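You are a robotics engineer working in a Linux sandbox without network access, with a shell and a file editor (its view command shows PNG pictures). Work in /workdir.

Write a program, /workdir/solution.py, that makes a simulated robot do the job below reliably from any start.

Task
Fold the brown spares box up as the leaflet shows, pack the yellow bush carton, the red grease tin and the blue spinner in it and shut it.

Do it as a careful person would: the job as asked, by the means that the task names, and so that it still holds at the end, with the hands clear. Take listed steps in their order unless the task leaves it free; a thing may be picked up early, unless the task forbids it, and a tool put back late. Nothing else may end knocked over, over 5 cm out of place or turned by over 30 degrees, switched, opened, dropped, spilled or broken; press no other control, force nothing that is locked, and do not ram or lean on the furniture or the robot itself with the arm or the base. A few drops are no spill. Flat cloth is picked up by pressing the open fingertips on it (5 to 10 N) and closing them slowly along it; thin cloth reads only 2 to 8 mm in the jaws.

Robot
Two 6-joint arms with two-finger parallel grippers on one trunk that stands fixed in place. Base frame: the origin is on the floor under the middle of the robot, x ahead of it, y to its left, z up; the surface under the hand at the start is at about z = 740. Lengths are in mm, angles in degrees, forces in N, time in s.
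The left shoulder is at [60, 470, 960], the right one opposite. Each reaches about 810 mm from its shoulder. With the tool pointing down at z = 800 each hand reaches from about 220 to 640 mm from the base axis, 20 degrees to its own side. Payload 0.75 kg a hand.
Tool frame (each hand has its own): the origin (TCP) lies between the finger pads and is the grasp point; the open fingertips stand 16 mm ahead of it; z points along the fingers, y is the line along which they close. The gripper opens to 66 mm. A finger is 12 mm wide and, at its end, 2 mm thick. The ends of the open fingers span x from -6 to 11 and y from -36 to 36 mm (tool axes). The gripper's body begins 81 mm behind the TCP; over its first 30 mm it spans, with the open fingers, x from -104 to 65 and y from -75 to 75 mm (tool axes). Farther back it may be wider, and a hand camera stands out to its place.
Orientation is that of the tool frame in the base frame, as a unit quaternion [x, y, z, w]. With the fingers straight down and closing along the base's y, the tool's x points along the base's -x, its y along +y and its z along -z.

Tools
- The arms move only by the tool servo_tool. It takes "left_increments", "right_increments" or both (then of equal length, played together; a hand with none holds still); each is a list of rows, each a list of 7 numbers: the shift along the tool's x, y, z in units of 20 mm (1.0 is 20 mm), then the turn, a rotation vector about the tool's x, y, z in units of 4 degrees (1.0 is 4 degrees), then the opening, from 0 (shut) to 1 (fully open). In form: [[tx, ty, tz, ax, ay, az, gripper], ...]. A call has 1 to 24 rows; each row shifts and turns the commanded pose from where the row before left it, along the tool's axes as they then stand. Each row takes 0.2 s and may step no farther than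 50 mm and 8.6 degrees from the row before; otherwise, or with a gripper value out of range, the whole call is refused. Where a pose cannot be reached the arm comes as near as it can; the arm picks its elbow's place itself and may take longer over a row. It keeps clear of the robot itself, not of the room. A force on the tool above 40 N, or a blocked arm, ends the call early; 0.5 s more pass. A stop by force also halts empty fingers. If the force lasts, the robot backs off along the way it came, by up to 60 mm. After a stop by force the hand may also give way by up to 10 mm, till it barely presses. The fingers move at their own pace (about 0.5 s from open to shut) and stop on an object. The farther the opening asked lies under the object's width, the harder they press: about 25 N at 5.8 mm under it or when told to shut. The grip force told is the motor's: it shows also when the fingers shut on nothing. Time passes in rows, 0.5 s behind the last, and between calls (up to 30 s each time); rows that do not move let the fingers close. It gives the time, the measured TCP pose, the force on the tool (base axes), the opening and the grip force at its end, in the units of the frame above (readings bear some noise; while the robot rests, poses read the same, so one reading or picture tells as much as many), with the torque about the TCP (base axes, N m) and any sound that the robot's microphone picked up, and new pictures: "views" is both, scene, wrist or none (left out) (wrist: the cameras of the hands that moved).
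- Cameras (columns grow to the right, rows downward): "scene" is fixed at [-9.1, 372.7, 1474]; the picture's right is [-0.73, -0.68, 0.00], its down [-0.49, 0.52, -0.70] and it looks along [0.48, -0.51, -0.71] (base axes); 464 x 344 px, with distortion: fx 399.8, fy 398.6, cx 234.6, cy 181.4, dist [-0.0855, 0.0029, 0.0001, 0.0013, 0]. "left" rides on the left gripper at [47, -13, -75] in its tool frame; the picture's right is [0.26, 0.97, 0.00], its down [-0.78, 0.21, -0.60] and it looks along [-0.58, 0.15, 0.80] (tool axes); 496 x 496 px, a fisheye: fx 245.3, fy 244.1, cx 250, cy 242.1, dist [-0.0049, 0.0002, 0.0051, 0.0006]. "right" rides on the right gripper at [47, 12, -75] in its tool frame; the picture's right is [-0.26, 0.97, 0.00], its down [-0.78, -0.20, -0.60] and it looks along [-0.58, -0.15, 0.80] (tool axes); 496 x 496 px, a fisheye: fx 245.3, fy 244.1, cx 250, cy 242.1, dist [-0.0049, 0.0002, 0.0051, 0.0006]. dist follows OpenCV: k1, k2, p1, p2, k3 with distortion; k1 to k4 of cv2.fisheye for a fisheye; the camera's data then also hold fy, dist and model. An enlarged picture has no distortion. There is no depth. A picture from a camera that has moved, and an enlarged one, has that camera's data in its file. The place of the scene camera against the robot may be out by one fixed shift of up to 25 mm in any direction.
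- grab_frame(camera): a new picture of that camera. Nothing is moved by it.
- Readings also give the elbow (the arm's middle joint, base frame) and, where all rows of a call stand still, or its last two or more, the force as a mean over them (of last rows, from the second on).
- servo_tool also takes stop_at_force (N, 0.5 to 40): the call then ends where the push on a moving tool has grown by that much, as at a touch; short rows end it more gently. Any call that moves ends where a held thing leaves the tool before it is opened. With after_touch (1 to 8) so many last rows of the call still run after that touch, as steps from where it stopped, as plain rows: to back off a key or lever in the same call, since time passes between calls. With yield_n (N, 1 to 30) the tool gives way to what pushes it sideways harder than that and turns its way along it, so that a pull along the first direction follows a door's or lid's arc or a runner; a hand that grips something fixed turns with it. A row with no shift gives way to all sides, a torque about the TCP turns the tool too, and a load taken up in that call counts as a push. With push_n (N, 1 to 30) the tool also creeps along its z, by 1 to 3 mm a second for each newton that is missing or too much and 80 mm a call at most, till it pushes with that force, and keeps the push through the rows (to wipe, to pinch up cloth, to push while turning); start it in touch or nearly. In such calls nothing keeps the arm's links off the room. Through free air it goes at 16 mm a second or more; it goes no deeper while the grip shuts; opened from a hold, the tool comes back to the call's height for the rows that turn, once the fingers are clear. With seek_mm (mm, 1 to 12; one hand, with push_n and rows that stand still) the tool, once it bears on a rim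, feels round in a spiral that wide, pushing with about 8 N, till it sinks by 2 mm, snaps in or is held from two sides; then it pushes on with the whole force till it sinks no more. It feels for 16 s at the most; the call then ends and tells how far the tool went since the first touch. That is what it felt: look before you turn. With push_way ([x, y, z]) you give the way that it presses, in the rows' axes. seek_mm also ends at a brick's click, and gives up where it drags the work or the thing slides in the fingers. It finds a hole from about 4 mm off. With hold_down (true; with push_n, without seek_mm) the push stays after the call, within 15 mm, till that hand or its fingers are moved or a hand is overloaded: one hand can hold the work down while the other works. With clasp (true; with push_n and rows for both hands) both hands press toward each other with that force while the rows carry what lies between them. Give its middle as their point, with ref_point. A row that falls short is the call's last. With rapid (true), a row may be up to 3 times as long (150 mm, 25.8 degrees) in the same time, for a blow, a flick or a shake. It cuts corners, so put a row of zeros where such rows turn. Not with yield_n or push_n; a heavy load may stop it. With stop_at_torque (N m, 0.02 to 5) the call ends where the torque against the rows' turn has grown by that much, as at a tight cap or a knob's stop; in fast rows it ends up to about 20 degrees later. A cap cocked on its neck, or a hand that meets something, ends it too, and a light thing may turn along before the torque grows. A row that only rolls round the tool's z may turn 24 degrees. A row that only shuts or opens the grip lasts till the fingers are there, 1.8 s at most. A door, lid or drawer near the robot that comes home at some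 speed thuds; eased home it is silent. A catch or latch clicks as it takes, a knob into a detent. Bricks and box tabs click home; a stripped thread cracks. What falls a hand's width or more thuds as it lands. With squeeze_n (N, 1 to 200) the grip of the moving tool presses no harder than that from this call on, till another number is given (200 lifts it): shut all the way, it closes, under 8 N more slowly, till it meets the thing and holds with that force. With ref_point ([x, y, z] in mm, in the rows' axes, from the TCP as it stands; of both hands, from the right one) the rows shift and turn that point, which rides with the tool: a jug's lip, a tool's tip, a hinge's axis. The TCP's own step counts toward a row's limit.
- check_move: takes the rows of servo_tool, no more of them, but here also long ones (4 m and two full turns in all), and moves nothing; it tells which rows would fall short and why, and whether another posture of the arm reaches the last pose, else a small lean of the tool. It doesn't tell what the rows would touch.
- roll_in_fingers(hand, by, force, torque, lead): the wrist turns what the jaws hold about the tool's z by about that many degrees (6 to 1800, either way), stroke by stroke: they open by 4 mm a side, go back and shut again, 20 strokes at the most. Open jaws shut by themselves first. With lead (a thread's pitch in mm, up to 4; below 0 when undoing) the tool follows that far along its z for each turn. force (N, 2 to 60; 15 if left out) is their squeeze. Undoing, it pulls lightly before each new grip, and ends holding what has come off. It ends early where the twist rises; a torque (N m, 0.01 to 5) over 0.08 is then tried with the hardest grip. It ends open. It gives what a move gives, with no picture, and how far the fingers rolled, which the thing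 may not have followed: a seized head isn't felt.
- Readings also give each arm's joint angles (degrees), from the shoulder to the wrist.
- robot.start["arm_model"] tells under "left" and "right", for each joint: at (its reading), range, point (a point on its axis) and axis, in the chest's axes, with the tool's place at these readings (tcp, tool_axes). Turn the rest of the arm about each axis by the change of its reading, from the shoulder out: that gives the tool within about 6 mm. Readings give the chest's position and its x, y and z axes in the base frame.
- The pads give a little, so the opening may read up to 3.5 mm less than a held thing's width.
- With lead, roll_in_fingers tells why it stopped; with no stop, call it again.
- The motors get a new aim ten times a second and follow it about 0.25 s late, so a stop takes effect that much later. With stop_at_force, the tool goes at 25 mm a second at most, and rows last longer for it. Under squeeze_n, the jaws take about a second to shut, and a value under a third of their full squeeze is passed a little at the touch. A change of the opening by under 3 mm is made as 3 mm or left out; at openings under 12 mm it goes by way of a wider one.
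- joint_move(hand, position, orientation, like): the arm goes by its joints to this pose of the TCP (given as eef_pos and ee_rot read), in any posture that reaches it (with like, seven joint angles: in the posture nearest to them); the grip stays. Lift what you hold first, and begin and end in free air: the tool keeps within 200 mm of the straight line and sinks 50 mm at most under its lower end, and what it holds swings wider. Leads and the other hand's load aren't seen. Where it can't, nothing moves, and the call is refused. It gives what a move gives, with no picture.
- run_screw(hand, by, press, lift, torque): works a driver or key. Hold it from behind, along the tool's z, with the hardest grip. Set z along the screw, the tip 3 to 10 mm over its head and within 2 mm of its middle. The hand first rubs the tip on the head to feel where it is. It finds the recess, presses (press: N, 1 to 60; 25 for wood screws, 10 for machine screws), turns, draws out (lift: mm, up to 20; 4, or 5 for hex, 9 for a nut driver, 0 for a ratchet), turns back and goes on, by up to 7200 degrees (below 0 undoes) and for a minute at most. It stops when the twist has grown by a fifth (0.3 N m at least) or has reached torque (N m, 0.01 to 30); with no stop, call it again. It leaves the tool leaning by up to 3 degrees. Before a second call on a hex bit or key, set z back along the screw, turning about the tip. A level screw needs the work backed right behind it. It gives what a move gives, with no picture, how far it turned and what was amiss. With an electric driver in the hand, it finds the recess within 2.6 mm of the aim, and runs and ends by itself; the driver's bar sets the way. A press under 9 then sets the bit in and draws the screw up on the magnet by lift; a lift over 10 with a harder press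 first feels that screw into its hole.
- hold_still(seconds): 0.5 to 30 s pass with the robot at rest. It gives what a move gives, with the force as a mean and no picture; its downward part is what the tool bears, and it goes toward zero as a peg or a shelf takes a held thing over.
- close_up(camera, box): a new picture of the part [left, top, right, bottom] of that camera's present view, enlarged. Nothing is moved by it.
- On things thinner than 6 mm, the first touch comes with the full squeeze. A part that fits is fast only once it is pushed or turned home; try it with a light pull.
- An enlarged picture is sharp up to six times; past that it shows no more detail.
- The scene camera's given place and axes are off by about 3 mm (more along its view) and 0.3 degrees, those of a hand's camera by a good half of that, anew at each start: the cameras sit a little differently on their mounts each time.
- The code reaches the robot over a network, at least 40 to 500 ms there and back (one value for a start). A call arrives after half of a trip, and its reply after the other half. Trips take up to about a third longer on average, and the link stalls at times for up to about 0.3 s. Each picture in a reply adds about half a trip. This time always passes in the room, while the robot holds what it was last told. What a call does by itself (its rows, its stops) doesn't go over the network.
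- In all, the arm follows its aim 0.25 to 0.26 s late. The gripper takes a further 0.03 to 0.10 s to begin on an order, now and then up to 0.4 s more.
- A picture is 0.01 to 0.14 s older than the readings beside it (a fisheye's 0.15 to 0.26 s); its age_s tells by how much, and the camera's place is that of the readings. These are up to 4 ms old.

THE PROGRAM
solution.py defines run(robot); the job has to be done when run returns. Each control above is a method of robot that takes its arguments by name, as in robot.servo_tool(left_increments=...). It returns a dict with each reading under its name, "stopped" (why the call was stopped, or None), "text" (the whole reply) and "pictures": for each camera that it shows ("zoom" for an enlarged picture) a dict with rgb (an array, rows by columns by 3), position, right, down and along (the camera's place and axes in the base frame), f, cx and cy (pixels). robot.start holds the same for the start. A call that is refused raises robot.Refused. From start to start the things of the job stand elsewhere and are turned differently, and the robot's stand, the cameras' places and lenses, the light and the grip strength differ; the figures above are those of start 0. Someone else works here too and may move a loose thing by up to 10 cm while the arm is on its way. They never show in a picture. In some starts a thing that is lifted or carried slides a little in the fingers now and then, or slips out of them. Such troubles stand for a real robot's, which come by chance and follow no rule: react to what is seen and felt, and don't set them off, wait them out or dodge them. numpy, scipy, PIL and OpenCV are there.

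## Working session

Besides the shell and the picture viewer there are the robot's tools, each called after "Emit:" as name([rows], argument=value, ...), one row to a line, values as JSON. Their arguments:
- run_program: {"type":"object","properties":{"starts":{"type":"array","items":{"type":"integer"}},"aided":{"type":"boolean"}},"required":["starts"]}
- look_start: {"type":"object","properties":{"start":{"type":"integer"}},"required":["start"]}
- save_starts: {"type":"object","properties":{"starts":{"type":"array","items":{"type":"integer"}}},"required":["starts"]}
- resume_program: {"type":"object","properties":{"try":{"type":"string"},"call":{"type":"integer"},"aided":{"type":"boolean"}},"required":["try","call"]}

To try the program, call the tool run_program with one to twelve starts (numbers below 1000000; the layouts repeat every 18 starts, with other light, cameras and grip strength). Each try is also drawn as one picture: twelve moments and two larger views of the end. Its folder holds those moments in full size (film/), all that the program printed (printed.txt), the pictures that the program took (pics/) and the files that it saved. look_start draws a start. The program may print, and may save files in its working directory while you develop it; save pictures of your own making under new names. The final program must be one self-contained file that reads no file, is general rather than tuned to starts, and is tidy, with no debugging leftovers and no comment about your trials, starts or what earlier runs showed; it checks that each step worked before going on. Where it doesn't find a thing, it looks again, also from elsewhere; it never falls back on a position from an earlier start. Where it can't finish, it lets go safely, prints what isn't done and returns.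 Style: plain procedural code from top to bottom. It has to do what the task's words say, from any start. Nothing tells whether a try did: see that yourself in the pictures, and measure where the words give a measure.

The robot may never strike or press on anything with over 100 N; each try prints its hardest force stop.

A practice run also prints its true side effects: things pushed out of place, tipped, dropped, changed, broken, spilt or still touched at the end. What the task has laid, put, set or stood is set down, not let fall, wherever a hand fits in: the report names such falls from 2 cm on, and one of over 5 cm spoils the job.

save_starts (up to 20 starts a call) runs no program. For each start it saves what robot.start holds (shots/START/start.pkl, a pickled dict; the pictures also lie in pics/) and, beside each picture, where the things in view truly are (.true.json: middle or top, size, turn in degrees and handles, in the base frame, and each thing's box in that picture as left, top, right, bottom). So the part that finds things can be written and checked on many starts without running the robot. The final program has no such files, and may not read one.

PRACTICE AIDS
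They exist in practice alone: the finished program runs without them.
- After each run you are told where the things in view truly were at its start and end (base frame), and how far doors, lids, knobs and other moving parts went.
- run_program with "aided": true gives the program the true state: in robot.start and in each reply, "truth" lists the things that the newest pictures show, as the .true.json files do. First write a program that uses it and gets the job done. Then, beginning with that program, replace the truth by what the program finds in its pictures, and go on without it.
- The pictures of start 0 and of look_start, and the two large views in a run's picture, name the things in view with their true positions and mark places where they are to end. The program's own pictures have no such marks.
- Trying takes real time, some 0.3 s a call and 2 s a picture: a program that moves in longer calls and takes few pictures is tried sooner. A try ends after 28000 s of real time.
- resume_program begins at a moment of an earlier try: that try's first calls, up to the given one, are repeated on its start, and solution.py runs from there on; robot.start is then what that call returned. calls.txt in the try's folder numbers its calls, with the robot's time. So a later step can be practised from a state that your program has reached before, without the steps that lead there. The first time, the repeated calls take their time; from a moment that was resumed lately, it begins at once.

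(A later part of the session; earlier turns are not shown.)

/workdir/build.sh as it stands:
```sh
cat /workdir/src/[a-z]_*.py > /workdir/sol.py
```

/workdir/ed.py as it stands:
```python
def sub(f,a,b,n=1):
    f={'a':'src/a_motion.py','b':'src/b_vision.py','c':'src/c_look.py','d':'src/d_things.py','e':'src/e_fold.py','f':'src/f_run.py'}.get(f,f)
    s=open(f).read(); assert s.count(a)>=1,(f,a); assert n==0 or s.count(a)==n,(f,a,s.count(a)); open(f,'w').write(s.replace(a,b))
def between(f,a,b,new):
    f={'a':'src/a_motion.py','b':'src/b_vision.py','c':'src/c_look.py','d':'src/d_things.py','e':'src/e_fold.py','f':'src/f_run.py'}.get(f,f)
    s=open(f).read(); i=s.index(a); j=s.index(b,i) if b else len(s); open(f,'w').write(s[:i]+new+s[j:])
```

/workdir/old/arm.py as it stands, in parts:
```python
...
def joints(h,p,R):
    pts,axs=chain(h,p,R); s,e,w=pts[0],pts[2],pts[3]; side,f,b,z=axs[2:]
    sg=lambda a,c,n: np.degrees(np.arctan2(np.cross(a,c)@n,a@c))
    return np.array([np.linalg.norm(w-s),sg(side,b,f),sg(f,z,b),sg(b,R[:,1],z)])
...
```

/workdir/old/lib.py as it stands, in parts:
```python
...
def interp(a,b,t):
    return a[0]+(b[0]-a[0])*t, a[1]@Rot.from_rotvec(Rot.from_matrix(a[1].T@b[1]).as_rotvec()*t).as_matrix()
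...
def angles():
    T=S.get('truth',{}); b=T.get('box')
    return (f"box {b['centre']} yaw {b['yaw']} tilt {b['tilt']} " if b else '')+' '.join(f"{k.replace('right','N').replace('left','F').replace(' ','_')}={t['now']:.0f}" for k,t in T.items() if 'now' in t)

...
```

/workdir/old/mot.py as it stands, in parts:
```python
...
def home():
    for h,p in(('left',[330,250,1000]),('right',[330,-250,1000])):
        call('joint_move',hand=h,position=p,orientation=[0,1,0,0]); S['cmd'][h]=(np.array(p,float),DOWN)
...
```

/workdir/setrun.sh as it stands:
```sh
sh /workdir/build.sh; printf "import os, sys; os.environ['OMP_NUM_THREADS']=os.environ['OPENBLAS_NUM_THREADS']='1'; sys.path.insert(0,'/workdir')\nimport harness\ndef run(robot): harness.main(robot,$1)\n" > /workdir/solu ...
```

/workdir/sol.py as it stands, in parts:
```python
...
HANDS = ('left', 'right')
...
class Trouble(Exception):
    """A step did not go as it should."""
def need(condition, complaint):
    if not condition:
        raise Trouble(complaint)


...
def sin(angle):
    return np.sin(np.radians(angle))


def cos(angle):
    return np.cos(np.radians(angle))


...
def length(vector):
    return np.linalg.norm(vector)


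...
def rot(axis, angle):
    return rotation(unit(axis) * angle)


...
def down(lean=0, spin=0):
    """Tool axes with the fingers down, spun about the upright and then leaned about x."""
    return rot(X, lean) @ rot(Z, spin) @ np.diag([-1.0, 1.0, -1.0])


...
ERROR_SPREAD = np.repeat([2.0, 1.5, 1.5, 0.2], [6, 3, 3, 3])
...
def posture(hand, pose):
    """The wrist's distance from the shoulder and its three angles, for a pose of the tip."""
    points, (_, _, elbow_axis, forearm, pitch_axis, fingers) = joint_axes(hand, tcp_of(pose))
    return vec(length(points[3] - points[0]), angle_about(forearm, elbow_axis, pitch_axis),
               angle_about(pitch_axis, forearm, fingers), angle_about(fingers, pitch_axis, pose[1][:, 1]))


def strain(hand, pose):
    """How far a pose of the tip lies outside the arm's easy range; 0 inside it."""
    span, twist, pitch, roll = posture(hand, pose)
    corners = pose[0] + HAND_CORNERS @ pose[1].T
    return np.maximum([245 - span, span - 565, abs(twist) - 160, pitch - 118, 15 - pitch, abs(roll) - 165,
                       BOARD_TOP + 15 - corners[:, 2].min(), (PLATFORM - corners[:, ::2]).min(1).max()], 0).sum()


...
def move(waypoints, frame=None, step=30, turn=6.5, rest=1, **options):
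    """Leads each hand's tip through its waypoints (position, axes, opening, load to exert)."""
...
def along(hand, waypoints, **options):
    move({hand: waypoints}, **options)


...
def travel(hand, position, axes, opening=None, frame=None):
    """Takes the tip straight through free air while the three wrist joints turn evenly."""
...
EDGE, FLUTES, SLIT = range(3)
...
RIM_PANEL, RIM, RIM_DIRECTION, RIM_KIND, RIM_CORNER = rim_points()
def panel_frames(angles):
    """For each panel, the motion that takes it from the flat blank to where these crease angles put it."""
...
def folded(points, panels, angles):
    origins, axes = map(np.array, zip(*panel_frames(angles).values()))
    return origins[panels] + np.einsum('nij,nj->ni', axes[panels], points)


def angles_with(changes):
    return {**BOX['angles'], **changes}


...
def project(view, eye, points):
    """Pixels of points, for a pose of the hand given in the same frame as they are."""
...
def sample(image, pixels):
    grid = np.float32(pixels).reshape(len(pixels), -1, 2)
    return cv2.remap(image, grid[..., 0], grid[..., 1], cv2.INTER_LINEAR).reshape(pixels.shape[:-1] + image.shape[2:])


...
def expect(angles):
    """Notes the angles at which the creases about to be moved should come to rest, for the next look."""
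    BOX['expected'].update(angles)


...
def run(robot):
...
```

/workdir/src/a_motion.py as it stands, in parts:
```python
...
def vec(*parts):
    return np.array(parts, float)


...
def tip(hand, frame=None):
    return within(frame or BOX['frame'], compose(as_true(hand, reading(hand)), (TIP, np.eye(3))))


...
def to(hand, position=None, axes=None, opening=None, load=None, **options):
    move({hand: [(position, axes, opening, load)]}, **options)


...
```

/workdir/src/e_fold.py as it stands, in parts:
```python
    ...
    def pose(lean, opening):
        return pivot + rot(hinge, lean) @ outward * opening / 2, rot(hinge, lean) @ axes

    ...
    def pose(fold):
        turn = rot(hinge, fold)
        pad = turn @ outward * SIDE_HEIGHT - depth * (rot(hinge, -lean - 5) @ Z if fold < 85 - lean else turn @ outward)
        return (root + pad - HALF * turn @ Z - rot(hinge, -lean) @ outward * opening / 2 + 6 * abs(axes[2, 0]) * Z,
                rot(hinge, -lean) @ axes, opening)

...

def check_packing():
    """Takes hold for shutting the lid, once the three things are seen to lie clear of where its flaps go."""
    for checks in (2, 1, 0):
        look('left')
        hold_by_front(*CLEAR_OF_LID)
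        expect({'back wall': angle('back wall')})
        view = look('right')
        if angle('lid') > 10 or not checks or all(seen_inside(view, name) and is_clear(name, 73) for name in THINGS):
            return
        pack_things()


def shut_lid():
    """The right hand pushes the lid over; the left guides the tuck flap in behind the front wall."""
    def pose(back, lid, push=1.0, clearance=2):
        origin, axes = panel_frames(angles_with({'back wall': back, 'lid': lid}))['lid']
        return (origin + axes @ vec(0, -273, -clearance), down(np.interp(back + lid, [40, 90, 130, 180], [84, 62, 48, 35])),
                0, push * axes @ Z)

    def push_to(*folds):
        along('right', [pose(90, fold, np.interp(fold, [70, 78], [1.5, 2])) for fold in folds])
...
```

View /workdir/runs/099_start115/film.png

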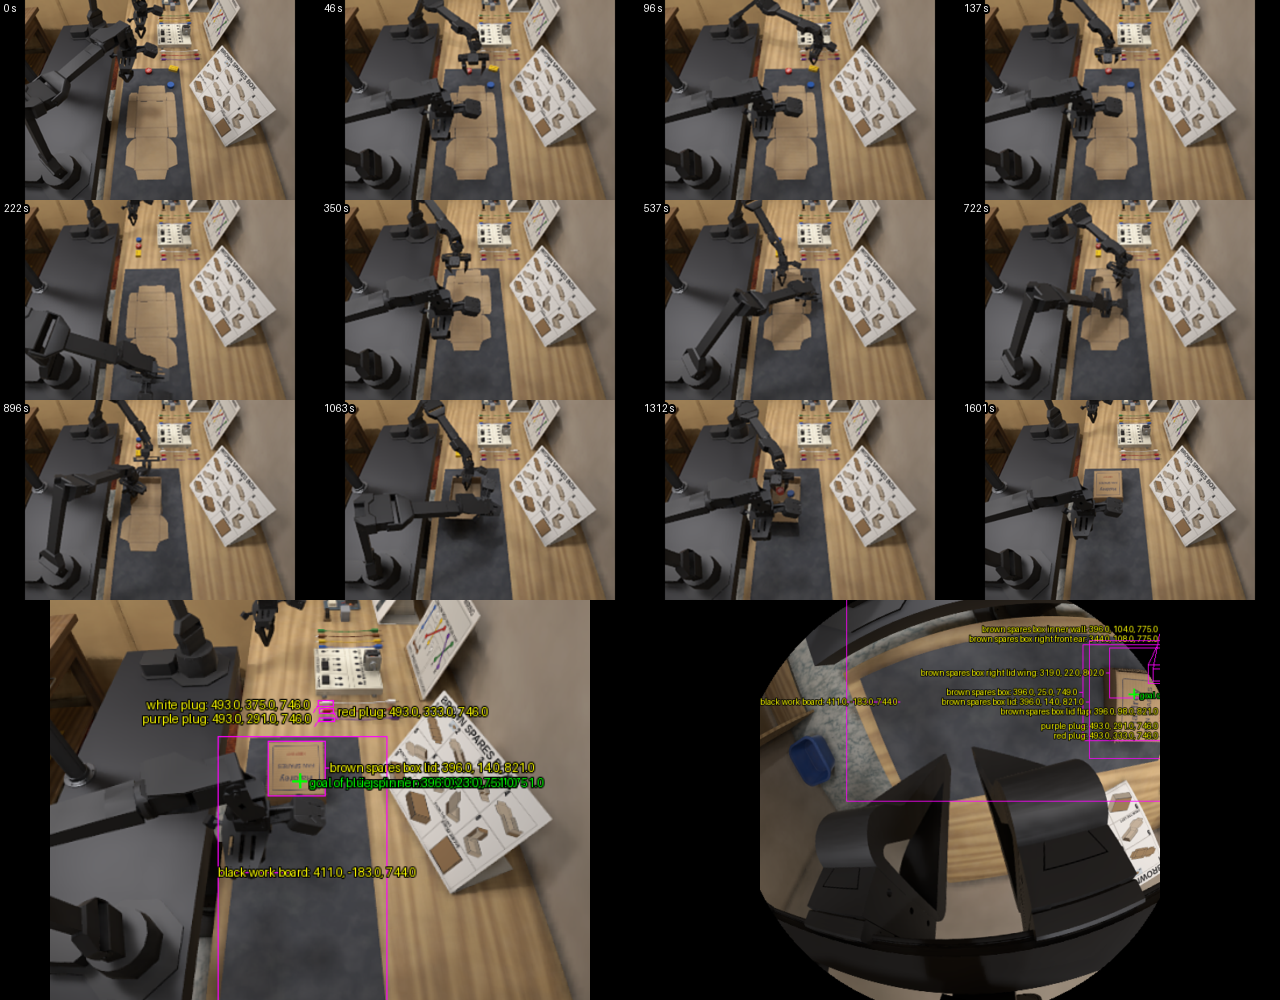

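```bash
cd /workdir; export OMP_NUM_THREADS=1; python3 - <<'E'
from ed import *
between('e',"def shut_lid():","    check_packing()\n",'''def lid_pose(back, lid, push=1.0, clearance=2):
    """The right hand's shut fingers on the outside of the lid, for the angles of the back wall and the lid."""
    origin, axes = panel_frames(angles_with({'back wall': back, 'lid': lid}))['lid']
    lean = np.interp(back + lid, [40, 90, 130, 180], [84, 62, 48, 35])
    return origin + axes @ vec(0, -273, -clearance), down(lean), 0, push * axes @ Z


def push_lid(*folds):
    along('right', [lid_pose(90, fold, np.interp(fold, [70, 78], [1.5, 2])) for fold in folds])
    need(length(tip('right')[0] - lid_pose(90, folds[-1])[0]) < 9, 'the lid caught on something')


def guide_tuck():
    """The left hand bends the tuck flap inward, more each time, till it comes down behind the front wall."""
    axes = down(-60)
    to('left', load=0 * Z)
    along('left', [(vec(0, 100, 65),), (vec(0, 108, 82), axes)])
    push_lid(60, 70)
    for depth in (0, 3, 6):
        to('left', vec(0, 66 - depth, 80), axes, step=8)
        move({'left': [(vec(0, 68 - depth, 68), axes), (vec(0, 72 - depth, 62), axes)],
              'right': [lid_pose(90, 75, 2), lid_pose(90, 78, 2)]}, step=5)
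        if tip('right')[0][2] < lid_pose(90, 78)[0][2] + 2:
            to('left', vec(0, 130, 90), axes)
            return
        to('left', vec(0, 108, 82), axes)
        push_lid(68)
    raise Trouble('the tuck flap did not go in behind the front wall')


def shut_lid():
    """The right hand pushes the lid over and down; the left holds the box and then guides the tuck flap in."""
''')
s=open('src/e_fold.py').read()
i=s.index("def shut_lid():"); print(s[i:])
E
cat ed.py; awk '/== step 10/{f=1} f' runs/099_start116/log.txt | grep -E "## |== " | cut -c1-130 | head -20; grep -E "TROUBLE" runs/099_*/log.txt | grep -v 115 | cut -c1-150
```

```text
def shut_lid():
    """The right hand pushes the lid over and down; the left holds the box and then guides the tuck flap in."""
    check_packing()
    if angle('lid') < 10 and min(angle('near wing'), angle('far wing'), angle('tuck flap')) < 60:
        fold_lid_flaps()
    back, lid = angle('back wall'), angle('lid')
    position, axes = pose(back, lid, 0, 14)[:2]
    travel('right', vec(0, -350, 260), down(55), 0)
    travel('right', position - 80 * Y + 20 * Z, axes)
    along('right', [(position - 60 * Y, axes), (position, axes)])
    expect({'back wall': 54, 'lid': 52})
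    along('right', [pose(fold, lid) for fold in np.linspace(back, 88, 9)])
    for folds in ((8, 16, 26), (32, 36), (40, 44), (48, 52)):
        if folds[0] > lid:
            push_to(*folds)
    to('left', load=0 * Z)
    along('left', [(vec(0, 100, 65),), (vec(0, 108, 82), down(-60))])
    push_to(60, 70)
    to('left', vec(0, 70, 80), down(-60), step=8)
    move({'left': [(vec(0, 74, 62), down(-60))], 'right': [pose(90, 78, 2)]}, step=5)
    need(length(tip('left')[0] - vec(0, 74, 62)) < 9, 'the tuck flap missed its place')
    to('left', vec(0, 130, 90), down(-60))
    push_to(83)
    for fold in (86, 87.5, 89, 90.5):
        if tip('right')[0][2] > 57.5:
            push_to(fold)
    to('right', tip('right')[0] + 30 * Z, load=0 * Z, step=5)
    BOX['angles'].update(LID_SHUT)
    rest('left')
    look('right')
    need(angle('back wall') + angle('lid') > 160, 'the lid sprang open')
    expect(LID_SHUT)
    look('right', 'right')
    need(angle('back wall') + angle('lid') > 172, 'the lid did not stay down')



def sub(f,a,b,n=1):
    f={'a':'src/a_motion.py','b':'src/b_vision.py','c':'src/c_look.py','d':'src/d_things.py','e':'src/e_fold.py','f':'src/f_run.py'}.get(f,f)
    s=open(f).read(); assert s.count(a)>=1,(f,a); assert n==0 or s.count(a)==n,(f,a,s.count(a)); open(f,'w').write(s.replace(a,b))
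def between(f,a,b,new):
    f={'a':'src/a_motion.py','b':'src/b_vision.py','c':'src/c_look.py','d':'src/d_things.py','e':'src/e_fold.py','f':'src/f_run.py'}.get(f,f)
    s=open(f).read(); i=s.index(a); j=s.index(b,i) if b else len(s); open(f,'w').write(s[:i]+new+s[j:])
== step 10 shutting the lid call 869 t 1503.8 cpu 34
## look 872 l True 96 [381.5  -1.1] -2.2 err [-0.1 -0.6  0.3] 
## look 883 r True 99 [380.3  -1.8] -2.1 err [-1.3 -1.3  0.4] bk=39
## spot 883 blue spinner (array([392.,  51., 761.]), 117) err [3.  2.5 0. ]  tilt 0
## look 890 l True 95 40 [381.3  -1.1] -2.1 err [-0.4 -0.6  0.3] 
## spot 894 blue spinner (array([392.,  48., 761.]), 90) err [ 3.3 -0.1  0. ]  tilt 0
## look 907 l True 96 [381.2  -1.6] -2.2 err [-0.4 -1.1  0.3] 
## spot 911 blue spinner (array([393.,  28., 761.]), 0) err [ 3.8 -0.7  0. ]  tilt 0
## look 914 l True 98 [381.3  -1.6] -2.1 err [-0.3 -1.1  0.3] 
## spot 918 red grease tin (array([356., -42., 761.]), 45) err [ 3.8 -3.1  0. ]  tilt 0
## look 921 l True 98 [381.4  -1.6] -2.1 err [-0.2 -1.1  0.3] 
## spot 925 yellow bush carton (array([349.,  23., 761.]), 87) err [ 2.7 -0.4  0. ] 0 tilt 0
## look 928 l True 95 39 [381.3  -1.4] -2.1 err [-0.3 -0.9  0.4] 
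## look 938 r True 100 [380.4  -1.6] -2.0 err [-1.3 -0.6  0.4] bk=38
## spot 938 blue spinner (array([392.,  30., 761.]), 117) err [3.3 1.1 0. ]  tilt 0
## spot 938 red grease tin (array([355., -37., 761.]), 135) err [2.6 2.3 0. ]  tilt 0
## spot 938 yellow bush carton (array([348.,  25., 761.]), 90) err [2.3 1.9 0. ] 3 tilt 0
## look 961 r True 100 [380.   -1.8] -1.9 err [-1.7 -0.8  0.5] eFB=87(90) bk=87 lid=88
## look 965 r True 98 [381.4  -1.9] -2.0 err [-0.2 -0.7  0.4] eNB=87(90) eFB=87(90) bk=87 lid=91 tk=89
## PRINT The box is folded, packed and shut.
runs/099_start114/log.txt:## TROUBLE 97 park>carry>travel a thing slipped out of the fingers
```

```bash
cd /workdir; export OMP_NUM_THREADS=1; python3 - <<'E'
from ed import *
sub('e',"        push_lid(68)\n","        push_lid(70)\n")
between('e',"    position, axes = pose(back, lid, 0, 14)[:2]","    to('right', tip('right')[0] + 30 * Z, load=0 * Z, step=5)",'''    position, axes = lid_pose(back, lid, 0, 14)[:2]
    travel('right', vec(0, -350, 260), down(55), 0)
    travel('right', position - 80 * Y + 20 * Z, axes)
    along('right', [(position - 60 * Y, axes), (position, axes)])
    expect({'back wall': 54, 'lid': 52})
    along('right', [lid_pose(fold, lid) for fold in np.linspace(back, 88, 9)])
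    for folds in ((8, 16, 26), (32, 36), (40, 44), (48, 52)):
        if folds[0] > lid:
            push_lid(*folds)
    guide_tuck()
    push_lid(83)
    for fold in (86, 87.5, 89, 90.5):
        if tip('right')[0][2] > 57.5:
            push_lid(fold)
''')
E
sh setrun.sh "use='vision',strict=8,first=10,resume=99"; grep -n "push_to\| pose(90" src/e_fold.py; sed -n 786,789p runs/099_start115/calls.txt | cut -c1-120
```

```text
786 1383.0 s hold_still
787 1383.1 s grab_frame
788 1384.3 s servo_tool
789 1385.5 s hold_still
```

Emit:
resume_program(try="099_start115", call=787, aided=true)

```text
start 115: the program ran to its end; ended at 1448 s after 44 calls; force stops 0; side effects: none; picture: runs/100_start115/film.png
truly, at the start (base frame, mm): brown spares box middle [412.0, -137.0, 749.0], turned 179.0 degrees; yellow bush carton middle [554.0, 188.0, 758.0], turned 159.0 degrees; brown spares box inside top [412.0, -139.0, 751.0], turned 179.0 degrees; red grease tin middle [396.0, 172.0, 758.0], turned 46.0 degrees; blue spinner middle [527.0, 52.0, 758.0], turned -45.0 degrees; brown spares box right side middle [305.0, -136.0, 749.0], turned to -0.0 degrees (shut 90.0, open 0.0); purple plug middle [493.0, 291.0, 746.0], turned 90.0 degrees; brown spares box inner wall middle [415.0, 32.0, 749.0], turned to 0.0 degrees (shut 90.0, open 0.0); black work board middle [411.0, -184.0, 744.0], turned -91.0 degrees; brown spares box right back ear middle [303.0, -247.0, 749.0], turned to 0.0 degrees (shut 90.0, open 0.0); brown spares box right front ear middle [307.0, -23.0, 749.0], turned to -0.0 degrees (shut 90.0, open 0.0); red plug middle [493.0, 333.0, 746.0], turned 90.0 degrees; brown spares box wall top middle [414.0, 4.0, 749.0],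 turned to -0.0 degrees (shut 90.0, open 0.0); brown spares box back wall middle [410.0, -250.0, 749.0], turned to -0.0 degrees (shut 90.0, open 0.0); brown spares box front wall middle [414.0, -25.0, 749.0], turned to -0.0 degrees (shut 90.0, open 0.0); white plug middle [493.0, 375.0, 746.0], turned 90.0 degrees
truly, at the end (base frame, mm): brown spares box middle [382.0, -5.0, 749.0], turned 177.0 degrees; yellow bush carton middle [355.0, 18.0, 761.0], turned 86.0 degrees; brown spares box inside top [381.0, -7.0, 751.0], turned 177.0 degrees; red grease tin middle [355.0, -40.0, 761.0], turned 43.0 degrees; blue spinner middle [409.0, -11.0, 761.0], turned -78.0 degrees; red plug middle [493.0, 333.0, 746.0], turned 90.0 degrees; purple plug middle [493.0, 291.0, 746.0], turned 90.0 degrees; white plug middle [493.0, 375.0, 746.0], turned 90.0 degrees; brown spares box wall top middle [387.0, 78.0, 801.0], turned to 84.8 degrees (shut 90.0, open 0.0); brown spares box right front ear middle [334.0, 81.0, 775.0], turned to 89.6 degrees (shut 90.0, open 0.0); brown spares box lid flap middle [386.0, 69.0, 789.0], turned to 89.6 degrees (shut 90.0, open 0.0); brown spares box front wall middle [387.0, 81.0, 775.0], turned to 89.5 degrees (shut 90.0, open 0.0); brown spares box inner wall middle [386.0, 74.0, 776.0], turned to 94.3 degrees (shut 90.0, open 0.0); black work board middle [411.0, -184.0, 744.0], turned -91.0 degrees; red lead middle [612.0, 333.0, 743.0]; purple lead middle [612.0, 290.0, 743.0]
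truly, parts that move: brown spares box right side turns from 90 (shut) to 0 (open) degrees: -0 at the start, -0 to 145.6 on the way, 89.1 at the end; brown spares box inner wall turns from 90 (shut) to 0 (open) degrees: 0 at the start, 0 to 105.1 on the way, 94.3 at the end; brown spares box right back ear turns from 90 (shut) to 0 (open) degrees: 0 at the start, -26.2 to 149 on the way, 89.4 at the end; brown spares box right front ear turns from 90 (shut) to 0 (open) degrees: -0 at the start, -26.3 to 148.1 on the way, 89.6 at the end; brown spares box wall top turns from 90 (shut) to 0 (open) degrees: -0 at the start, -0 to 97.2 on the way, 84.8 at the end; brown spares box back wall turns from 90 (shut) to 0 (open) degrees: -0 at the start, -1.7 to 88 on the way, 87.3 at the end; brown spares box front wall turns from 90 (shut) to 0 (open) degrees: -0 at the start, -0 to 90.9 on the way, 89.5 at the end; brown spares box left side turns from 90 (shut) to 0 (open) degrees: -0 at the start, -0 to 142.8 on the way, 91.3 at the end
The box is folded, packed and shut.
```

```bash
cd /workdir; grep -E "guide_tuck|push_lid|shut_lid [lr]|## look|== end|!!" runs/100_start115/log.txt | tail -22 | cut -c1-150; awk 'length>120{print FILENAME":"FNR":"length}' src/*.py | wc -l
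```

```text
## look 790 l True 99 [378.1  -2.9] -3.8 err [-0.7 -0.3 -0. ] top=83(80) in=96(99)
## look 801 r True 98 [376.9  -0.6] -3.8 err [-1.8  1.9  0. ] bk=37
805 shut_lid r [  -3. -243.  102.] e [-2.7  0.1 -0.4] Fz 6 g 0.0 | box2,-2,-0 
806 shut_lid r [ -3. -96. 186.] e [-2.6 -0.8 -0.5] Fz 2 g 0.0 | box2,-2,-0 lid=6
807 push_lid r [ -3. -30. 172.] e [-3.2 -0.5 -1.8] Fz 1 g 0.0 | box2,-2,-0 lid=26
808 push_lid r [ -2. -10. 161.] e [-2.3 -0.8 -1.3] Fz 2 g 0.0 | box2,-2,-0 lid=36
809 push_lid r [ -1.   6. 149.] e [-1.1  0.3 -1. ] Fz 2 g 0.0 | box2,-2,-0 lid=44
810 push_lid r [ -1.  18. 137.] e [-0.9 -1.1  0.4] Fz 2 g 0.0 | box2,-2,-0 lid=51
811 guide_tuck l [ 1. 79. 54.] e [ 0.1 -0.4  0.6] Fz -1 g 0.0 | box2,-2,-0 
812 guide_tuck l [ -1. 109.  82.] e [-1.4  1.3 -0.4] Fz 4 g 0.0 | box2,-2,-0 
813 guide_tuck>push_lid r [-1. 39. 97.] e [-0.5 -0.2 -2.1] Fz 3 g 0.0 | box2,-2,-0 lid=70
814 guide_tuck l [ 2. 69. 79.] e [ 2.4  3.2 -1.1] Fz 4 g 0.0 | box2,-2,0 lid=75 tk=96
815 guide_tuck l [-0. 72. 61.] e [-0.5 -0.3 -0.8] Fz 4 g 0.0 | box2,-4,0 lid=82 tk=92 wN=94
815 guide_tuck r [-0. 42. 80.] e [-0.  -2.7 -1.7] Fz 3 g 0.0 | box2,-4,0 
816 guide_tuck l [ -1. 132.  90.] e [-1.1  1.9 -0.3] Fz -9 g 0.0 | box2,-4,0 
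817 push_lid r [-1. 44. 67.] e [-0.5 -3.2 -3.3] Fz 3 g 0.0 | box2,-4,0 lid=87
818 push_lid r [-1. 44. 60.] e [-0.9 -3.7 -3.1] Fz 4 g 0.0 | box2,-4,0 lid=90 tk=89
819 push_lid r [-1. 46. 57.] e [-0.6 -2.3 -2.5] Fz 4 g 0.0 | box2,-4,0 
820 shut_lid r [-2. 49. 88.] e [-1.3  2.9  1.5] Fz -7 g 0.0 | box2,-4,0 
## look 824 r True 99 [376.6  -3.4] -3.8 err [-1.9  1.3 -0.1] eFB=87(90) bk=89(87) lid=87
## look 828 r True 100 [377.3  -4.9] -3.9 err [-1.1 -0.1 -0.1] eFB=87(90) bk=87 lid=91 tk=89
== end 831 1448.2 cpu 3 sN=89 in=94 eNB=89 eNF=90 top=85 bk=87 fw=90 sF=91 eFB=90 lid=89 wN=94 eFF=90 tk=90 wF=92
59
```

```bash
cd /workdir; for f in src/*.py; do awk -v f=${f:4:1} 'length>120{print f":"FNR":"$0}' $f; done
```

```text
a:244:                rows[hand + '_increments'].append([*local.ravel().tolist(), float(np.clip(arm['opening'] / OPEN, 0, 1))])
a:251:                ARM[hand].update(command=shifted(pose, 0.9 * jacobian(pose[0], *joints) @ play_and_sag(pose[0], *joints)[1]),
a:260:    """Rows only add to the command, which is not known exactly at first, after a stop or after many rows; this sets it outright."""
a:264:            call('joint_move', hand=hand, position=position.tolist(), orientation=Rotation.from_matrix(axes).as_quat().tolist(),
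a:270:    """The commands that make the soft, sticking joints carry the tip along a path of (position, axes, opening, load)."""
a:355:    count = int(max(length(goal[0] - start[0]) / 38, length(difference(goal, start)[3:]) / 6.5, abs(last - first).max() / 7)) + 1
a:382:    """Sets the shut fingers on a spot from above and presses. Gives the spot as the tip should read it, and how much higher it does."""
b:9:WING_OUTLINE = [(77.5, -294.5), (120, -278), (120, -192), (112, -175), (103, -161), (95, -151.5), (86, -146), (77.5, -144.5)]
b:46:    """Points round every panel and along the slits: their panel, place, direction and kind, and whether they are corners."""
b:47:    lines = [(index, pair, EDGE) for index, (_, _, _, loop) in enumerate(PANELS.values()) for pair in zip(loop, loop[1:] + loop[:1])]
b:129:                mount=within(read, (vec(*shot['position']), np.column_stack([shot[key] for key in ('right', 'down', 'along')]))))
b:184:    """The rim points that a picture can show: open slits, the walls' fluted tops, and where the box stands out from the board.
b:206:    side, ear = (np.where(RIM[:, 0] < 0, angles['near ' + name], angles['far ' + name]) for name in ('side', 'front ear'))
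b:208:    keep = ~RIM_CORNER & (stretch > 0.25) & (sample(view['clear'], pixels) > 0.99) & np.choose(kinds, [stands_out, True, gaping])
b:213:    """How far along each normal the card's colour ends, the flutes lie or the slit is, and whether that shows clearly."""
b:216:    strips = np.array([sample(view['tones'], lines + lengthwise[:, None] * way) for way in np.linspace(-FLUTE, FLUTE, 9)])
b:223:    strength = np.choose(kinds[:, None], [fall, ripple[:, 8:-8] / (0.2 + 0.015 * brightness), dip / (0.07 * brightness + 1)])
b:228:    return steps[best] + 0.5 * np.clip(0.5 * (after - before) / np.maximum(2 * peak - before - after, 1e-3), -1, 1), peak > 1
b:247:        return ((project(view, pose, folded(points, panels, bent)) - edges) * outward).sum(1) + values[9] * (kinds == EDGE)
b:281:    maps, corner = from_above(view, eye, np.float32(np.maximum(np.dstack([colour, -colour, -colour * dark]), 0)), middle, half_size, scale)
b:293:    (card, _, board), corner = colour_maps(view, view['eye'], vec(*BOX['frame'][0][:2], BOARD_TOP), half_size + 200, scale)
b:294:    blank = silhouette(lambda points: (BOX['frame'][0] + points @ BOX['frame'][1].T - corner)[:, :2] / scale, BOX['angles'], card.shape)
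b:308:    """The box frame, within that distance and turn of the given one, with card inside its silhouette and board round it."""
c:22:    """The best fit to a picture; the creases just moved are tried at their expected angles and part of the way there."""
c:26:    fits = [fit_box(view, frame, angles_with({name: before[name] + share * (goal - before[name]) for name, goal in expected.items()}),
c:27:                    box_spread, (0.4, 0.12), spread, reaches) for share in ((1, 0.8, 0.6, 0.4, 0.2, 0) if moved else (1,))]
c:36:            trials = [fit_box(view, fit['frame'], {**fit['angles'], name: fold}, (1, 0.3), (0.4, 0.12), {name: 4}, (6, 3, 2))
c:112:    card, board = (np.median(view['rgb'][part * view['clear'] > 0], axis=0) for part in (inside, ring * (cardness(view) < 0)))
c:132:        return dict(zip(HANDS, values[:2 * len(ERROR_SPREAD)].reshape(2, -1))), values[2 * len(ERROR_SPREAD):].reshape(-1, 3)
c:142:    fit = least_squares(misfits, np.concatenate([ARM[hand]['errors'] for hand in HANDS] + PLACES), loss='soft_l1', f_scale=2)
c:152:    SIGHTS.append((view['hand'], view['read'], joint_axes(view['hand'], view['read']), fit['eye'], weights, len(PLACES) - 1))
c:156:    """Shows the blank, whose place is known within doubt, to both hands from several sides, and fits the arms' errors."""
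c:179:    spot = min((vec(*spot, HALF) for spot in spots), key=lambda spot: strain(hand, compose(BOX['frame'], (spot, down()))))
d:3:# colours (lowest hue, highest hue, least saturation) from plain to doubtful, length and width, squeeze, place in the box
d:35:    rgb, corner = from_above(view, view['eye'], cv2.GaussianBlur(view['rgb'] / white / 255, (0, 0), 0.8), middle, half_size, 1)
d:38:    masks = np.logical_or.accumulate([((hue - low) % 360 < high - low) & (saturation > least) & (value > 0.1) & (clear > 0.5)
d:72:        [(lengthwise + turn, long if turn % 180 else wide, turn % 180, 40 * bool(turn % 180)) for turn in (0, 90, 180, 270)]
d:84:                        total = cost + 50 * (rank // 2) + abs(lean) + 5 * max(16 - room, 0) + 3 * strain('left', (place, taking)) + \
d:133:    """Grips a thing and lifts it a little. Gives the tool axes for setting it down at goal, or None if there are none."""
d:189:    return max(places, key=lambda place: min((from_above(view, view['eye'], colour, place, vec(40, 35), 2)[0] > -0.3).mean(), 0.97))
d:223:    extent = vec(long, long) if long == wide else abs(vec(cos(turn), sin(turn))) * long + abs(vec(sin(turn), cos(turn))) * wide
e:22:    """Starts a side's crease: one fingertip bears on the floor while the other, lower by depth, pinches the side's edge and lifts it.
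e:62:            position, tilted = pose(lean, inset * cos(lean) + np.sqrt(SIDE_HEIGHT ** 2 - (inset * sin(lean + 2)) ** 2) - 0.5)
e:65:               bearing(0.8 + 0.2 * effort, effort * brace) + force_at(turn @ outward * OPEN / 2, turn @ lifting), rest=0)
e:70:    along('right', [(position, tilted, gap('right'), bearing(0.35)), (clear, tilted, OPEN, bearing(0.2)), (clear + 3 * Z, tilted, OPEN, 0 * Z),
e:93:    along('right', [(*pose(fold), rot(hinge, fold) @ (3 * Z - np.interp(fold, [30, 60], [5, 0]) * outward)) for fold in folds])
e:102:    root, lean, spot, holder = (vec(81.5, -55, 0), 22, (-35, 50), -30) if side > 0 else (vec(-81.5, -45, 0), 8, (45, 50), -35)
e:196:    lifter, spot, lean, rise, tipping = ('right', -20, 22, 20, rot(Y, -2) @ rot(X, 3.5)) if end > 0 else ('left', -40, -15, 12, rot(X, -4))
e:216:    """A point outside the inner wall, that far from its crease, and the wall's direction, for the front's three angles."""
e:255:    along('left', [rolling_pose((folds[0] + (88 - folds[0]) * share, 5, 5), 38, 30 - 10 * share, 2.5) for share in np.linspace(0, 1, 5)])
e:257:        to('left', *rolling_pose((90, top, 12), np.interp(top, [30, 90], [38, 30]), np.interp(top, [14, 80], [20, 0]), 3.5))
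e:261:    """Stands a front up again that was rolled and has sprung back: one finger behind the wall, the other over the inner wall."""
e:275:        along('left', [rolling_pose((90, 92, inner), distance, 0, 4, behind=89) for inner, distance in stage], squeeze_n=25)
e:306:    """Slides the pinched inner wall down, then presses on the wall's top, till both tabs have clicked into their slots."""
e:358:        pad = -86.5 * Y + 238 * vec(0, -cos(fold), sin(fold)) + normal * (push * np.interp(fold, [0, 17, 90], [0, -40, -25]) - 2)
e:387:        return on_panel(name, (side * 113, -271), vec(sin(-side * slant), cos(slant), 0), Z, {name: fold, 'back wall': back, 'lid': 0})
e:396:        along('right', [(*pose(start, np.interp(share, [0, 0.67], [back, backs[0]]), np.interp(share, [0.33, 1], [0, first_slant])),
e:408:    along('right', [pose(end * (1 - 0.4 * share), backs[1] + (back + 6 - backs[1]) * share, slant) for share in np.linspace(0, 1, 9)])
e:417:        return on_panel('tuck flap', (0, -328), vec(sin(15), cos(15), 0), Z, {'tuck flap': fold, 'back wall': back, 'lid': 0})
```

```bash
cd /workdir; export OMP_NUM_THREADS=1; cp -r src old/src_100; cp sol.py old/sol_100.py; cat > wrap.py <<'E'
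from ed import *
D=[('a','"""Rows only add to the command, which is not known exactly at first, after a stop or after many rows; this sets it outright."""','"""Sets the command outright: rows only add to it, and it is not known exactly at first or after a stop."""'),
('a','"""The commands that make the soft, sticking joints carry the tip along a path of (position, axes, opening, load)."""','"""The commands that carry the tip along a path of (position, axes, opening, load) despite the soft joints."""'),
('a','"""Sets the shut fingers on a spot from above and presses. Gives the spot as the tip should read it, and how much higher it does."""','"""Presses the shut fingers on a spot. Gives the spot as the tip should read it, and how much higher it does."""'),
('b','"""Points round every panel and along the slits: their panel, place, direction and kind, and whether they are corners."""','"""Points round every panel and along the slits: panel, place, direction, kind, and whether they are corners."""'),
('b',"\"\"\"The rim points that a picture can show: open slits, the walls' fluted tops, and where the box stands out from the board.","\"\"\"The rim points that a picture can show: open slits, the walls' fluted tops, and edges against the board."),
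('b',"\"\"\"How far along each normal the card's colour ends, the flutes lie or the slit is, and whether that shows clearly.\"\"\"","\"\"\"How far along each normal the card's colour ends, the flutes lie or the slit is, and whether it shows.\"\"\""),
('b','"""The box frame, within that distance and turn of the given one, with card inside its silhouette and board round it."""','"""The box frame, within that distance and turn of the given one, with card in its outline and board round it."""'),
('c','"""The best fit to a picture; the creases just moved are tried at their expected angles and part of the way there."""','"""The best fit to a picture; creases just moved are tried at their expected angles and part of the way there."""'),
('c',"\"\"\"Shows the blank, whose place is known within doubt, to both hands from several sides, and fits the arms' errors.\"\"\"","\"\"\"Shows the blank, known within doubt, to both hands from several sides, and fits the arms' errors.\"\"\""),
('d','# colours (lowest hue, highest hue, least saturation) from plain to doubtful, length and width, squeeze, place in the box','# for each thing: its colours (lowest hue, highest hue, least saturation) from plain to doubtful,\n# its length and width, the squeeze that it bears and its place in the box'),
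('d','"""Grips a thing and lifts it a little. Gives the tool axes for setting it down at goal, or None if there are none."""','"""Grips a thing and lifts it a little. Gives the tool axes for setting it down at goal, or None."""'),
('e',"\"\"\"Starts a side's crease: one fingertip bears on the floor while the other, lower by depth, pinches the side's edge and lifts it.","\"\"\"Starts a side's crease: one fingertip bears on the floor; the other, lower by depth, lifts the side's edge."),
('e',"\"\"\"A point outside the inner wall, that far from its crease, and the wall's direction, for the front's three angles.\"\"\"","\"\"\"For the front's three angles: a point off the inner wall, that far from its crease, and the wall's slope.\"\"\""),
('e','"""Stands a front up again that was rolled and has sprung back: one finger behind the wall, the other over the inner wall."""','"""Stands up a rolled front that has sprung back: one finger behind the wall, the other over the inner wall."""'),
('e','"""Slides the pinched inner wall down, then presses on the wall\'s top, till both tabs have clicked into their slots."""','"""Slides the pinched inner wall down, then presses on the wall\'s top, till both tabs have clicked home."""'),
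('e',"""    lifter, spot, lean, rise, tipping = ('right', -20, 22, 20, rot(Y, -2) @ rot(X, 3.5)) if end > 0 else ('left', -40, -15, 12, rot(X, -4))
""","""    if end > 0:
        lifter, spot, lean, rise, tipping = 'right', -20, 22, 20, rot(Y, -2) @ rot(X, 3.5)
    else:
        lifter, spot, lean, rise, tipping = 'left', -40, -15, 12, rot(X, -4)
"""),
('e',"""    root, lean, spot, holder = (vec(81.5, -55, 0), 22, (-35, 50), -30) if side > 0 else (vec(-81.5, -45, 0), 8, (45, 50), -35)
    push, brace = (4, 0) if side > 0 else (9, 5)
""","""    if side > 0:
        root, lean, spot, holder, push, brace = vec(81.5, -55, 0), 22, (-35, 50), -30, 4, 0
    else:
        root, lean, spot, holder, push, brace = vec(-81.5, -45, 0), 8, (45, 50), -35, 9, 5
"""),
('d',"""    ways = [(turn, wide, 0, 10 * abs(cos(turn))) for turn in range(-180, 180, 30)] if long == wide else \\
        [(lengthwise + turn, long if turn % 180 else wide, turn % 180, 40 * bool(turn % 180)) for turn in (0, 90, 180, 270)]
""","""    if long == wide:
        ways = [(turn, wide, 0, 10 * abs(cos(turn))) for turn in range(-180, 180, 30)]
    else:
        ways = [(lengthwise + turn, long if turn % 180 else wide, turn % 180, 40 * bool(turn % 180))
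                for turn in (0, 90, 180, 270)]
"""),
('d',"""                        total = cost + 50 * (rank // 2) + abs(lean) + 5 * max(16 - room, 0) + 3 * strain('left', (place, taking)) + \\
                            3 * strain('left', (goal, setting)) + abs(posture('left', (place, taking))[3]) / 20 + \\
                            abs(posture('left', (goal, setting))[3]) / 20
""","""                        total = cost + 50 * (rank // 2) + abs(lean) + 5 * max(16 - room, 0)
                        for pose in ((place, taking), (goal, setting)):
                            total += 3 * strain('left', pose) + abs(posture('left', pose)[3]) / 20
"""),
('d',"""    extent = vec(long, long) if long == wide else abs(vec(cos(turn), sin(turn))) * long + abs(vec(sin(turn), cos(turn))) * wide
""","""    shares = abs(vec(cos(turn), sin(turn)))
    extent = vec(long, long) if long == wide else shares * long + shares[::-1] * wide
"""),
('b',"""    keep = ~RIM_CORNER & (stretch > 0.25) & (sample(view['clear'], pixels) > 0.99) & np.choose(kinds, [stands_out, True, gaping])
""","""    keep = ~RIM_CORNER & (stretch > 0.25) & (sample(view['clear'], pixels) > 0.99)
    keep &= np.choose(kinds, [stands_out, True, gaping])
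"""),
('b',"""    return steps[best] + 0.5 * np.clip(0.5 * (after - before) / np.maximum(2 * peak - before - after, 1e-3), -1, 1), peak > 1
""","""    between = np.clip(0.5 * (after - before) / np.maximum(2 * peak - before - after, 1e-3), -1, 1)
    return steps[best] + 0.5 * between, peak > 1
"""),
('b',"""        return ((project(view, pose, folded(points, panels, bent)) - edges) * outward).sum(1) + values[9] * (kinds == EDGE)
""","""        shown = project(view, pose, folded(points, panels, bent))
        return ((shown - edges) * outward).sum(1) + values[9] * (kinds == EDGE)
"""),
('c',"""        return dict(zip(HANDS, values[:2 * len(ERROR_SPREAD)].reshape(2, -1))), values[2 * len(ERROR_SPREAD):].reshape(-1, 3)
""","""        count = 2 * len(ERROR_SPREAD)
        return dict(zip(HANDS, values[:count].reshape(2, -1))), values[count:].reshape(-1, 3)
"""),
('e',"""        pad = -86.5 * Y + 238 * vec(0, -cos(fold), sin(fold)) + normal * (push * np.interp(fold, [0, 17, 90], [0, -40, -25]) - 2)
""","""        bow = push * np.interp(fold, [0, 17, 90], [0, -40, -25])
        pad = -86.5 * Y + 238 * vec(0, -cos(fold), sin(fold)) + normal * (bow - 2)
"""),
]
for d in D: sub(*d)
import glob,tokenize,io,ast,subprocess
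subprocess.run('sh build.sh',shell=True); before=ast.dump(ast.parse(open('sol.py').read()))
for f in sorted(glob.glob('src/*.py')):
    for _ in range(80):
        s=open(f).read(); L=s.split('\n'); long=[i for i,l in enumerate(L) if len(l)>120]
        stack=[]; C={}; T=list(tokenize.generate_tokens(io.StringIO(s).readline))
        for t,n in zip(T,T[1:]):
            if t.string in '([{' and t.type==tokenize.OP: stack.append(t.end[1])
            elif t.string in ')]}' and t.type==tokenize.OP: stack.pop()
            if stack and t.end[0]-1 in long and n.start[0]==t.end[0] and n.type!=tokenize.NL:
                kind=0 if n.string=='for' else 1 if t.string==',' else 2 if t.string in('+','&') else None
                if kind is not None and t.end[1]<=120 and stack[-1]+len(L[t.end[0]-1])-n.start[1]<=120 and n.start[1]-stack[-1]>3:
                    C.setdefault(t.end[0]-1,[]).append((len(stack),kind,-t.end[1],n.start[1],stack[-1]))
        if not C: break
        i=min(C); d,k,e,b,ind=min(C[i]); L[i:i+1]=[L[i][:-e],' '*ind+L[i][b:]]; open(f,'w').write('\n'.join(L))
subprocess.run('sh build.sh',shell=True); print('same code after wrapping',before==ast.dump(ast.parse(open('sol.py').read())))
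E
python3 wrap.py; awk 'length>120{print FNR":"$0}' sol.py; diff old/sol_100.py sol.py | grep '^>' | cut -c3- | head -130
```

```text
same code after wrapping True
                rows[hand +
                     '_increments'].append([*local.ravel().tolist(), float(np.clip(arm['opening'] / OPEN, 0, 1))])
                ARM[hand].update(command=shifted(pose,
                                                 0.9 * jacobian(pose[0], *joints) @ play_and_sag(pose[0], *joints)[1]),
    """Sets the command outright: rows only add to it, and it is not known exactly at first or after a stop."""
            call('joint_move', hand=hand, position=position.tolist(),
                 orientation=Rotation.from_matrix(axes).as_quat().tolist(),
    """The commands that carry the tip along a path of (position, axes, opening, load) despite the soft joints."""
    count = int(max(length(goal[0] - start[0]) / 38, length(difference(goal, start)[3:]) / 6.5,
                    abs(last - first).max() / 7)) + 1
    """Presses the shut fingers on a spot. Gives the spot as the tip should read it, and how much higher it does."""
WING_OUTLINE = [(77.5, -294.5), (120, -278), (120, -192), (112, -175), (103, -161), (95, -151.5), (86, -146),
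                (77.5, -144.5)]
    """Points round every panel and along the slits: panel, place, direction, kind, and whether they are corners."""
    lines = [(index, pair, EDGE) for index, (_, _, _, loop) in enumerate(PANELS.values())
             for pair in zip(loop, loop[1:] + loop[:1])]
                mount=within(read, (vec(*shot['position']),
                                    np.column_stack([shot[key] for key in ('right', 'down', 'along')]))))
    """The rim points that a picture can show: open slits, the walls' fluted tops, and edges against the board.
    side, ear = (np.where(RIM[:, 0] < 0, angles['near ' + name], angles['far ' + name])
                 for name in ('side', 'front ear'))
    keep = ~RIM_CORNER & (stretch > 0.25) & (sample(view['clear'], pixels) > 0.99)
    keep &= np.choose(kinds, [stands_out, True, gaping])
    """How far along each normal the card's colour ends, the flutes lie or the slit is, and whether it shows."""
    strips = np.array([sample(view['tones'], lines + lengthwise[:, None] * way)
                       for way in np.linspace(-FLUTE, FLUTE, 9)])
    strength = np.choose(kinds[:, None],
                         [fall, ripple[:, 8:-8] / (0.2 + 0.015 * brightness), dip / (0.07 * brightness + 1)])
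    between = np.clip(0.5 * (after - before) / np.maximum(2 * peak - before - after, 1e-3), -1, 1)
    return steps[best] + 0.5 * between, peak > 1
        shown = project(view, pose, folded(points, panels, bent))
        return ((shown - edges) * outward).sum(1) + values[9] * (kinds == EDGE)
    maps, corner = from_above(view, eye, np.float32(np.maximum(np.dstack([colour, -colour, -colour * dark]), 0)),
                              middle, half_size, scale)
    (card, _, board), corner = colour_maps(view, view['eye'], vec(*BOX['frame'][0][:2], BOARD_TOP), half_size + 200,
                                           scale)
    blank = silhouette(lambda points: (BOX['frame'][0] + points @ BOX['frame'][1].T - corner)[:, :2] / scale,
                       BOX['angles'], card.shape)
    """The box frame, within that distance and turn of the given one, with card in its outline and board round it."""
    """The best fit to a picture; creases just moved are tried at their expected angles and part of the way there."""
    fits = [fit_box(view, frame, angles_with({name: before[name] + share * (goal - before[name])
                                              for name, goal in expected.items()}),
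                    box_spread, (0.4, 0.12), spread, reaches)
            for share in ((1, 0.8, 0.6, 0.4, 0.2, 0) if moved else (1,))]
            trials = [fit_box(view, fit['frame'], {**fit['angles'], name: fold}, (1, 0.3), (0.4, 0.12), {name: 4},
                              (6, 3, 2))
    card, board = (np.median(view['rgb'][part * view['clear'] > 0], axis=0)
                   for part in (inside, ring * (cardness(view) < 0)))
        count = 2 * len(ERROR_SPREAD)
        return dict(zip(HANDS, values[:count].reshape(2, -1))), values[count:].reshape(-1, 3)
    fit = least_squares(misfits, np.concatenate([ARM[hand]['errors'] for hand in HANDS] + PLACES), loss='soft_l1',
                        f_scale=2)
    SIGHTS.append((view['hand'], view['read'], joint_axes(view['hand'], view['read']), fit['eye'], weights,
                   len(PLACES) - 1))
    """Shows the blank, known within doubt, to both hands from several sides, and fits the arms' errors."""
    spot = min((vec(*spot, HALF) for spot in spots),
               key=lambda spot: strain(hand, compose(BOX['frame'], (spot, down()))))
# for each thing: its colours (lowest hue, highest hue, least saturation) from plain to doubtful,
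# its length and width, the squeeze that it bears and its place in the box
    rgb, corner = from_above(view, view['eye'], cv2.GaussianBlur(view['rgb'] / white / 255, (0, 0), 0.8), middle,
                             half_size, 1)
    masks = np.logical_or.accumulate([((hue - low) % 360 < high - low) & (saturation > least) & (value > 0.1) &
                                      (clear > 0.5)
    if long == wide:
        ways = [(turn, wide, 0, 10 * abs(cos(turn))) for turn in range(-180, 180, 30)]
    else:
        ways = [(lengthwise + turn, long if turn % 180 else wide, turn % 180, 40 * bool(turn % 180))
                for turn in (0, 90, 180, 270)]
                        total = cost + 50 * (rank // 2) + abs(lean) + 5 * max(16 - room, 0)
                        for pose in ((place, taking), (goal, setting)):
                            total += 3 * strain('left', pose) + abs(posture('left', pose)[3]) / 20
    """Grips a thing and lifts it a little. Gives the tool axes for setting it down at goal, or None."""
    return max(places, key=lambda place: min((from_above(view, view['eye'], colour, place, vec(40, 35),
                                                         2)[0] > -0.3).mean(), 0.97))
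    shares = abs(vec(cos(turn), sin(turn)))
    extent = vec(long, long) if long == wide else shares * long + shares[::-1] * wide
    """Starts a side's crease: one fingertip bears on the floor; the other, lower by depth, lifts the side's edge.
            position, tilted = pose(lean,
                                    inset * cos(lean) + np.sqrt(SIDE_HEIGHT ** 2 - (inset * sin(lean + 2)) ** 2) - 0.5)
               bearing(0.8 + 0.2 * effort, effort * brace) + force_at(turn @ outward * OPEN / 2, turn @ lifting),
               rest=0)
    along('right', [(position, tilted, gap('right'), bearing(0.35)), (clear, tilted, OPEN, bearing(0.2)),
                    (clear + 3 * Z, tilted, OPEN, 0 * Z),
    along('right',
          [(*pose(fold), rot(hinge, fold) @ (3 * Z - np.interp(fold, [30, 60], [5, 0]) * outward)) for fold in folds])
    if side > 0:
        root, lean, spot, holder, push, brace = vec(81.5, -55, 0), 22, (-35, 50), -30, 4, 0
    else:
        root, lean, spot, holder, push, brace = vec(-81.5, -45, 0), 8, (45, 50), -35, 9, 5
    if end > 0:
        lifter, spot, lean, rise, tipping = 'right', -20, 22, 20, rot(Y, -2) @ rot(X, 3.5)
    else:
        lifter, spot, lean, rise, tipping = 'left', -40, -15, 12, rot(X, -4)
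    """For the front's three angles: a point off the inner wall, that far from its crease, and the wall's slope."""
    along('left', [rolling_pose((folds[0] + (88 - folds[0]) * share, 5, 5), 38, 30 - 10 * share, 2.5)
                   for share in np.linspace(0, 1, 5)])
        to('left',
           *rolling_pose((90, top, 12), np.interp(top, [30, 90], [38, 30]), np.interp(top, [14, 80], [20, 0]), 3.5))
    """Stands up a rolled front that has sprung back: one finger behind the wall, the other over the inner wall."""
        along('left', [rolling_pose((90, 92, inner), distance, 0, 4, behind=89) for inner, distance in stage],
              squeeze_n=25)
    """Slides the pinched inner wall down, then presses on the wall's top, till both tabs have clicked home."""
        bow = push * np.interp(fold, [0, 17, 90], [0, -40, -25])
        pad = -86.5 * Y + 238 * vec(0, -cos(fold), sin(fold)) + normal * (bow - 2)
        return on_panel(name, (side * 113, -271), vec(sin(-side * slant), cos(slant), 0), Z,
                        {name: fold, 'back wall': back, 'lid': 0})
        along('right', [(*pose(start, np.interp(share, [0, 0.67], [back, backs[0]]),
                               np.interp(share, [0.33, 1], [0, first_slant])),
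    along('right', [pose(end * (1 - 0.4 * share), backs[1] + (back + 6 - backs[1]) * share, slant)
                    for share in np.linspace(0, 1, 9)])
        return on_panel('tuck flap', (0, -328), vec(sin(15), cos(15), 0), Z,
                        {'tuck flap': fold, 'back wall': back, 'lid': 0})
```

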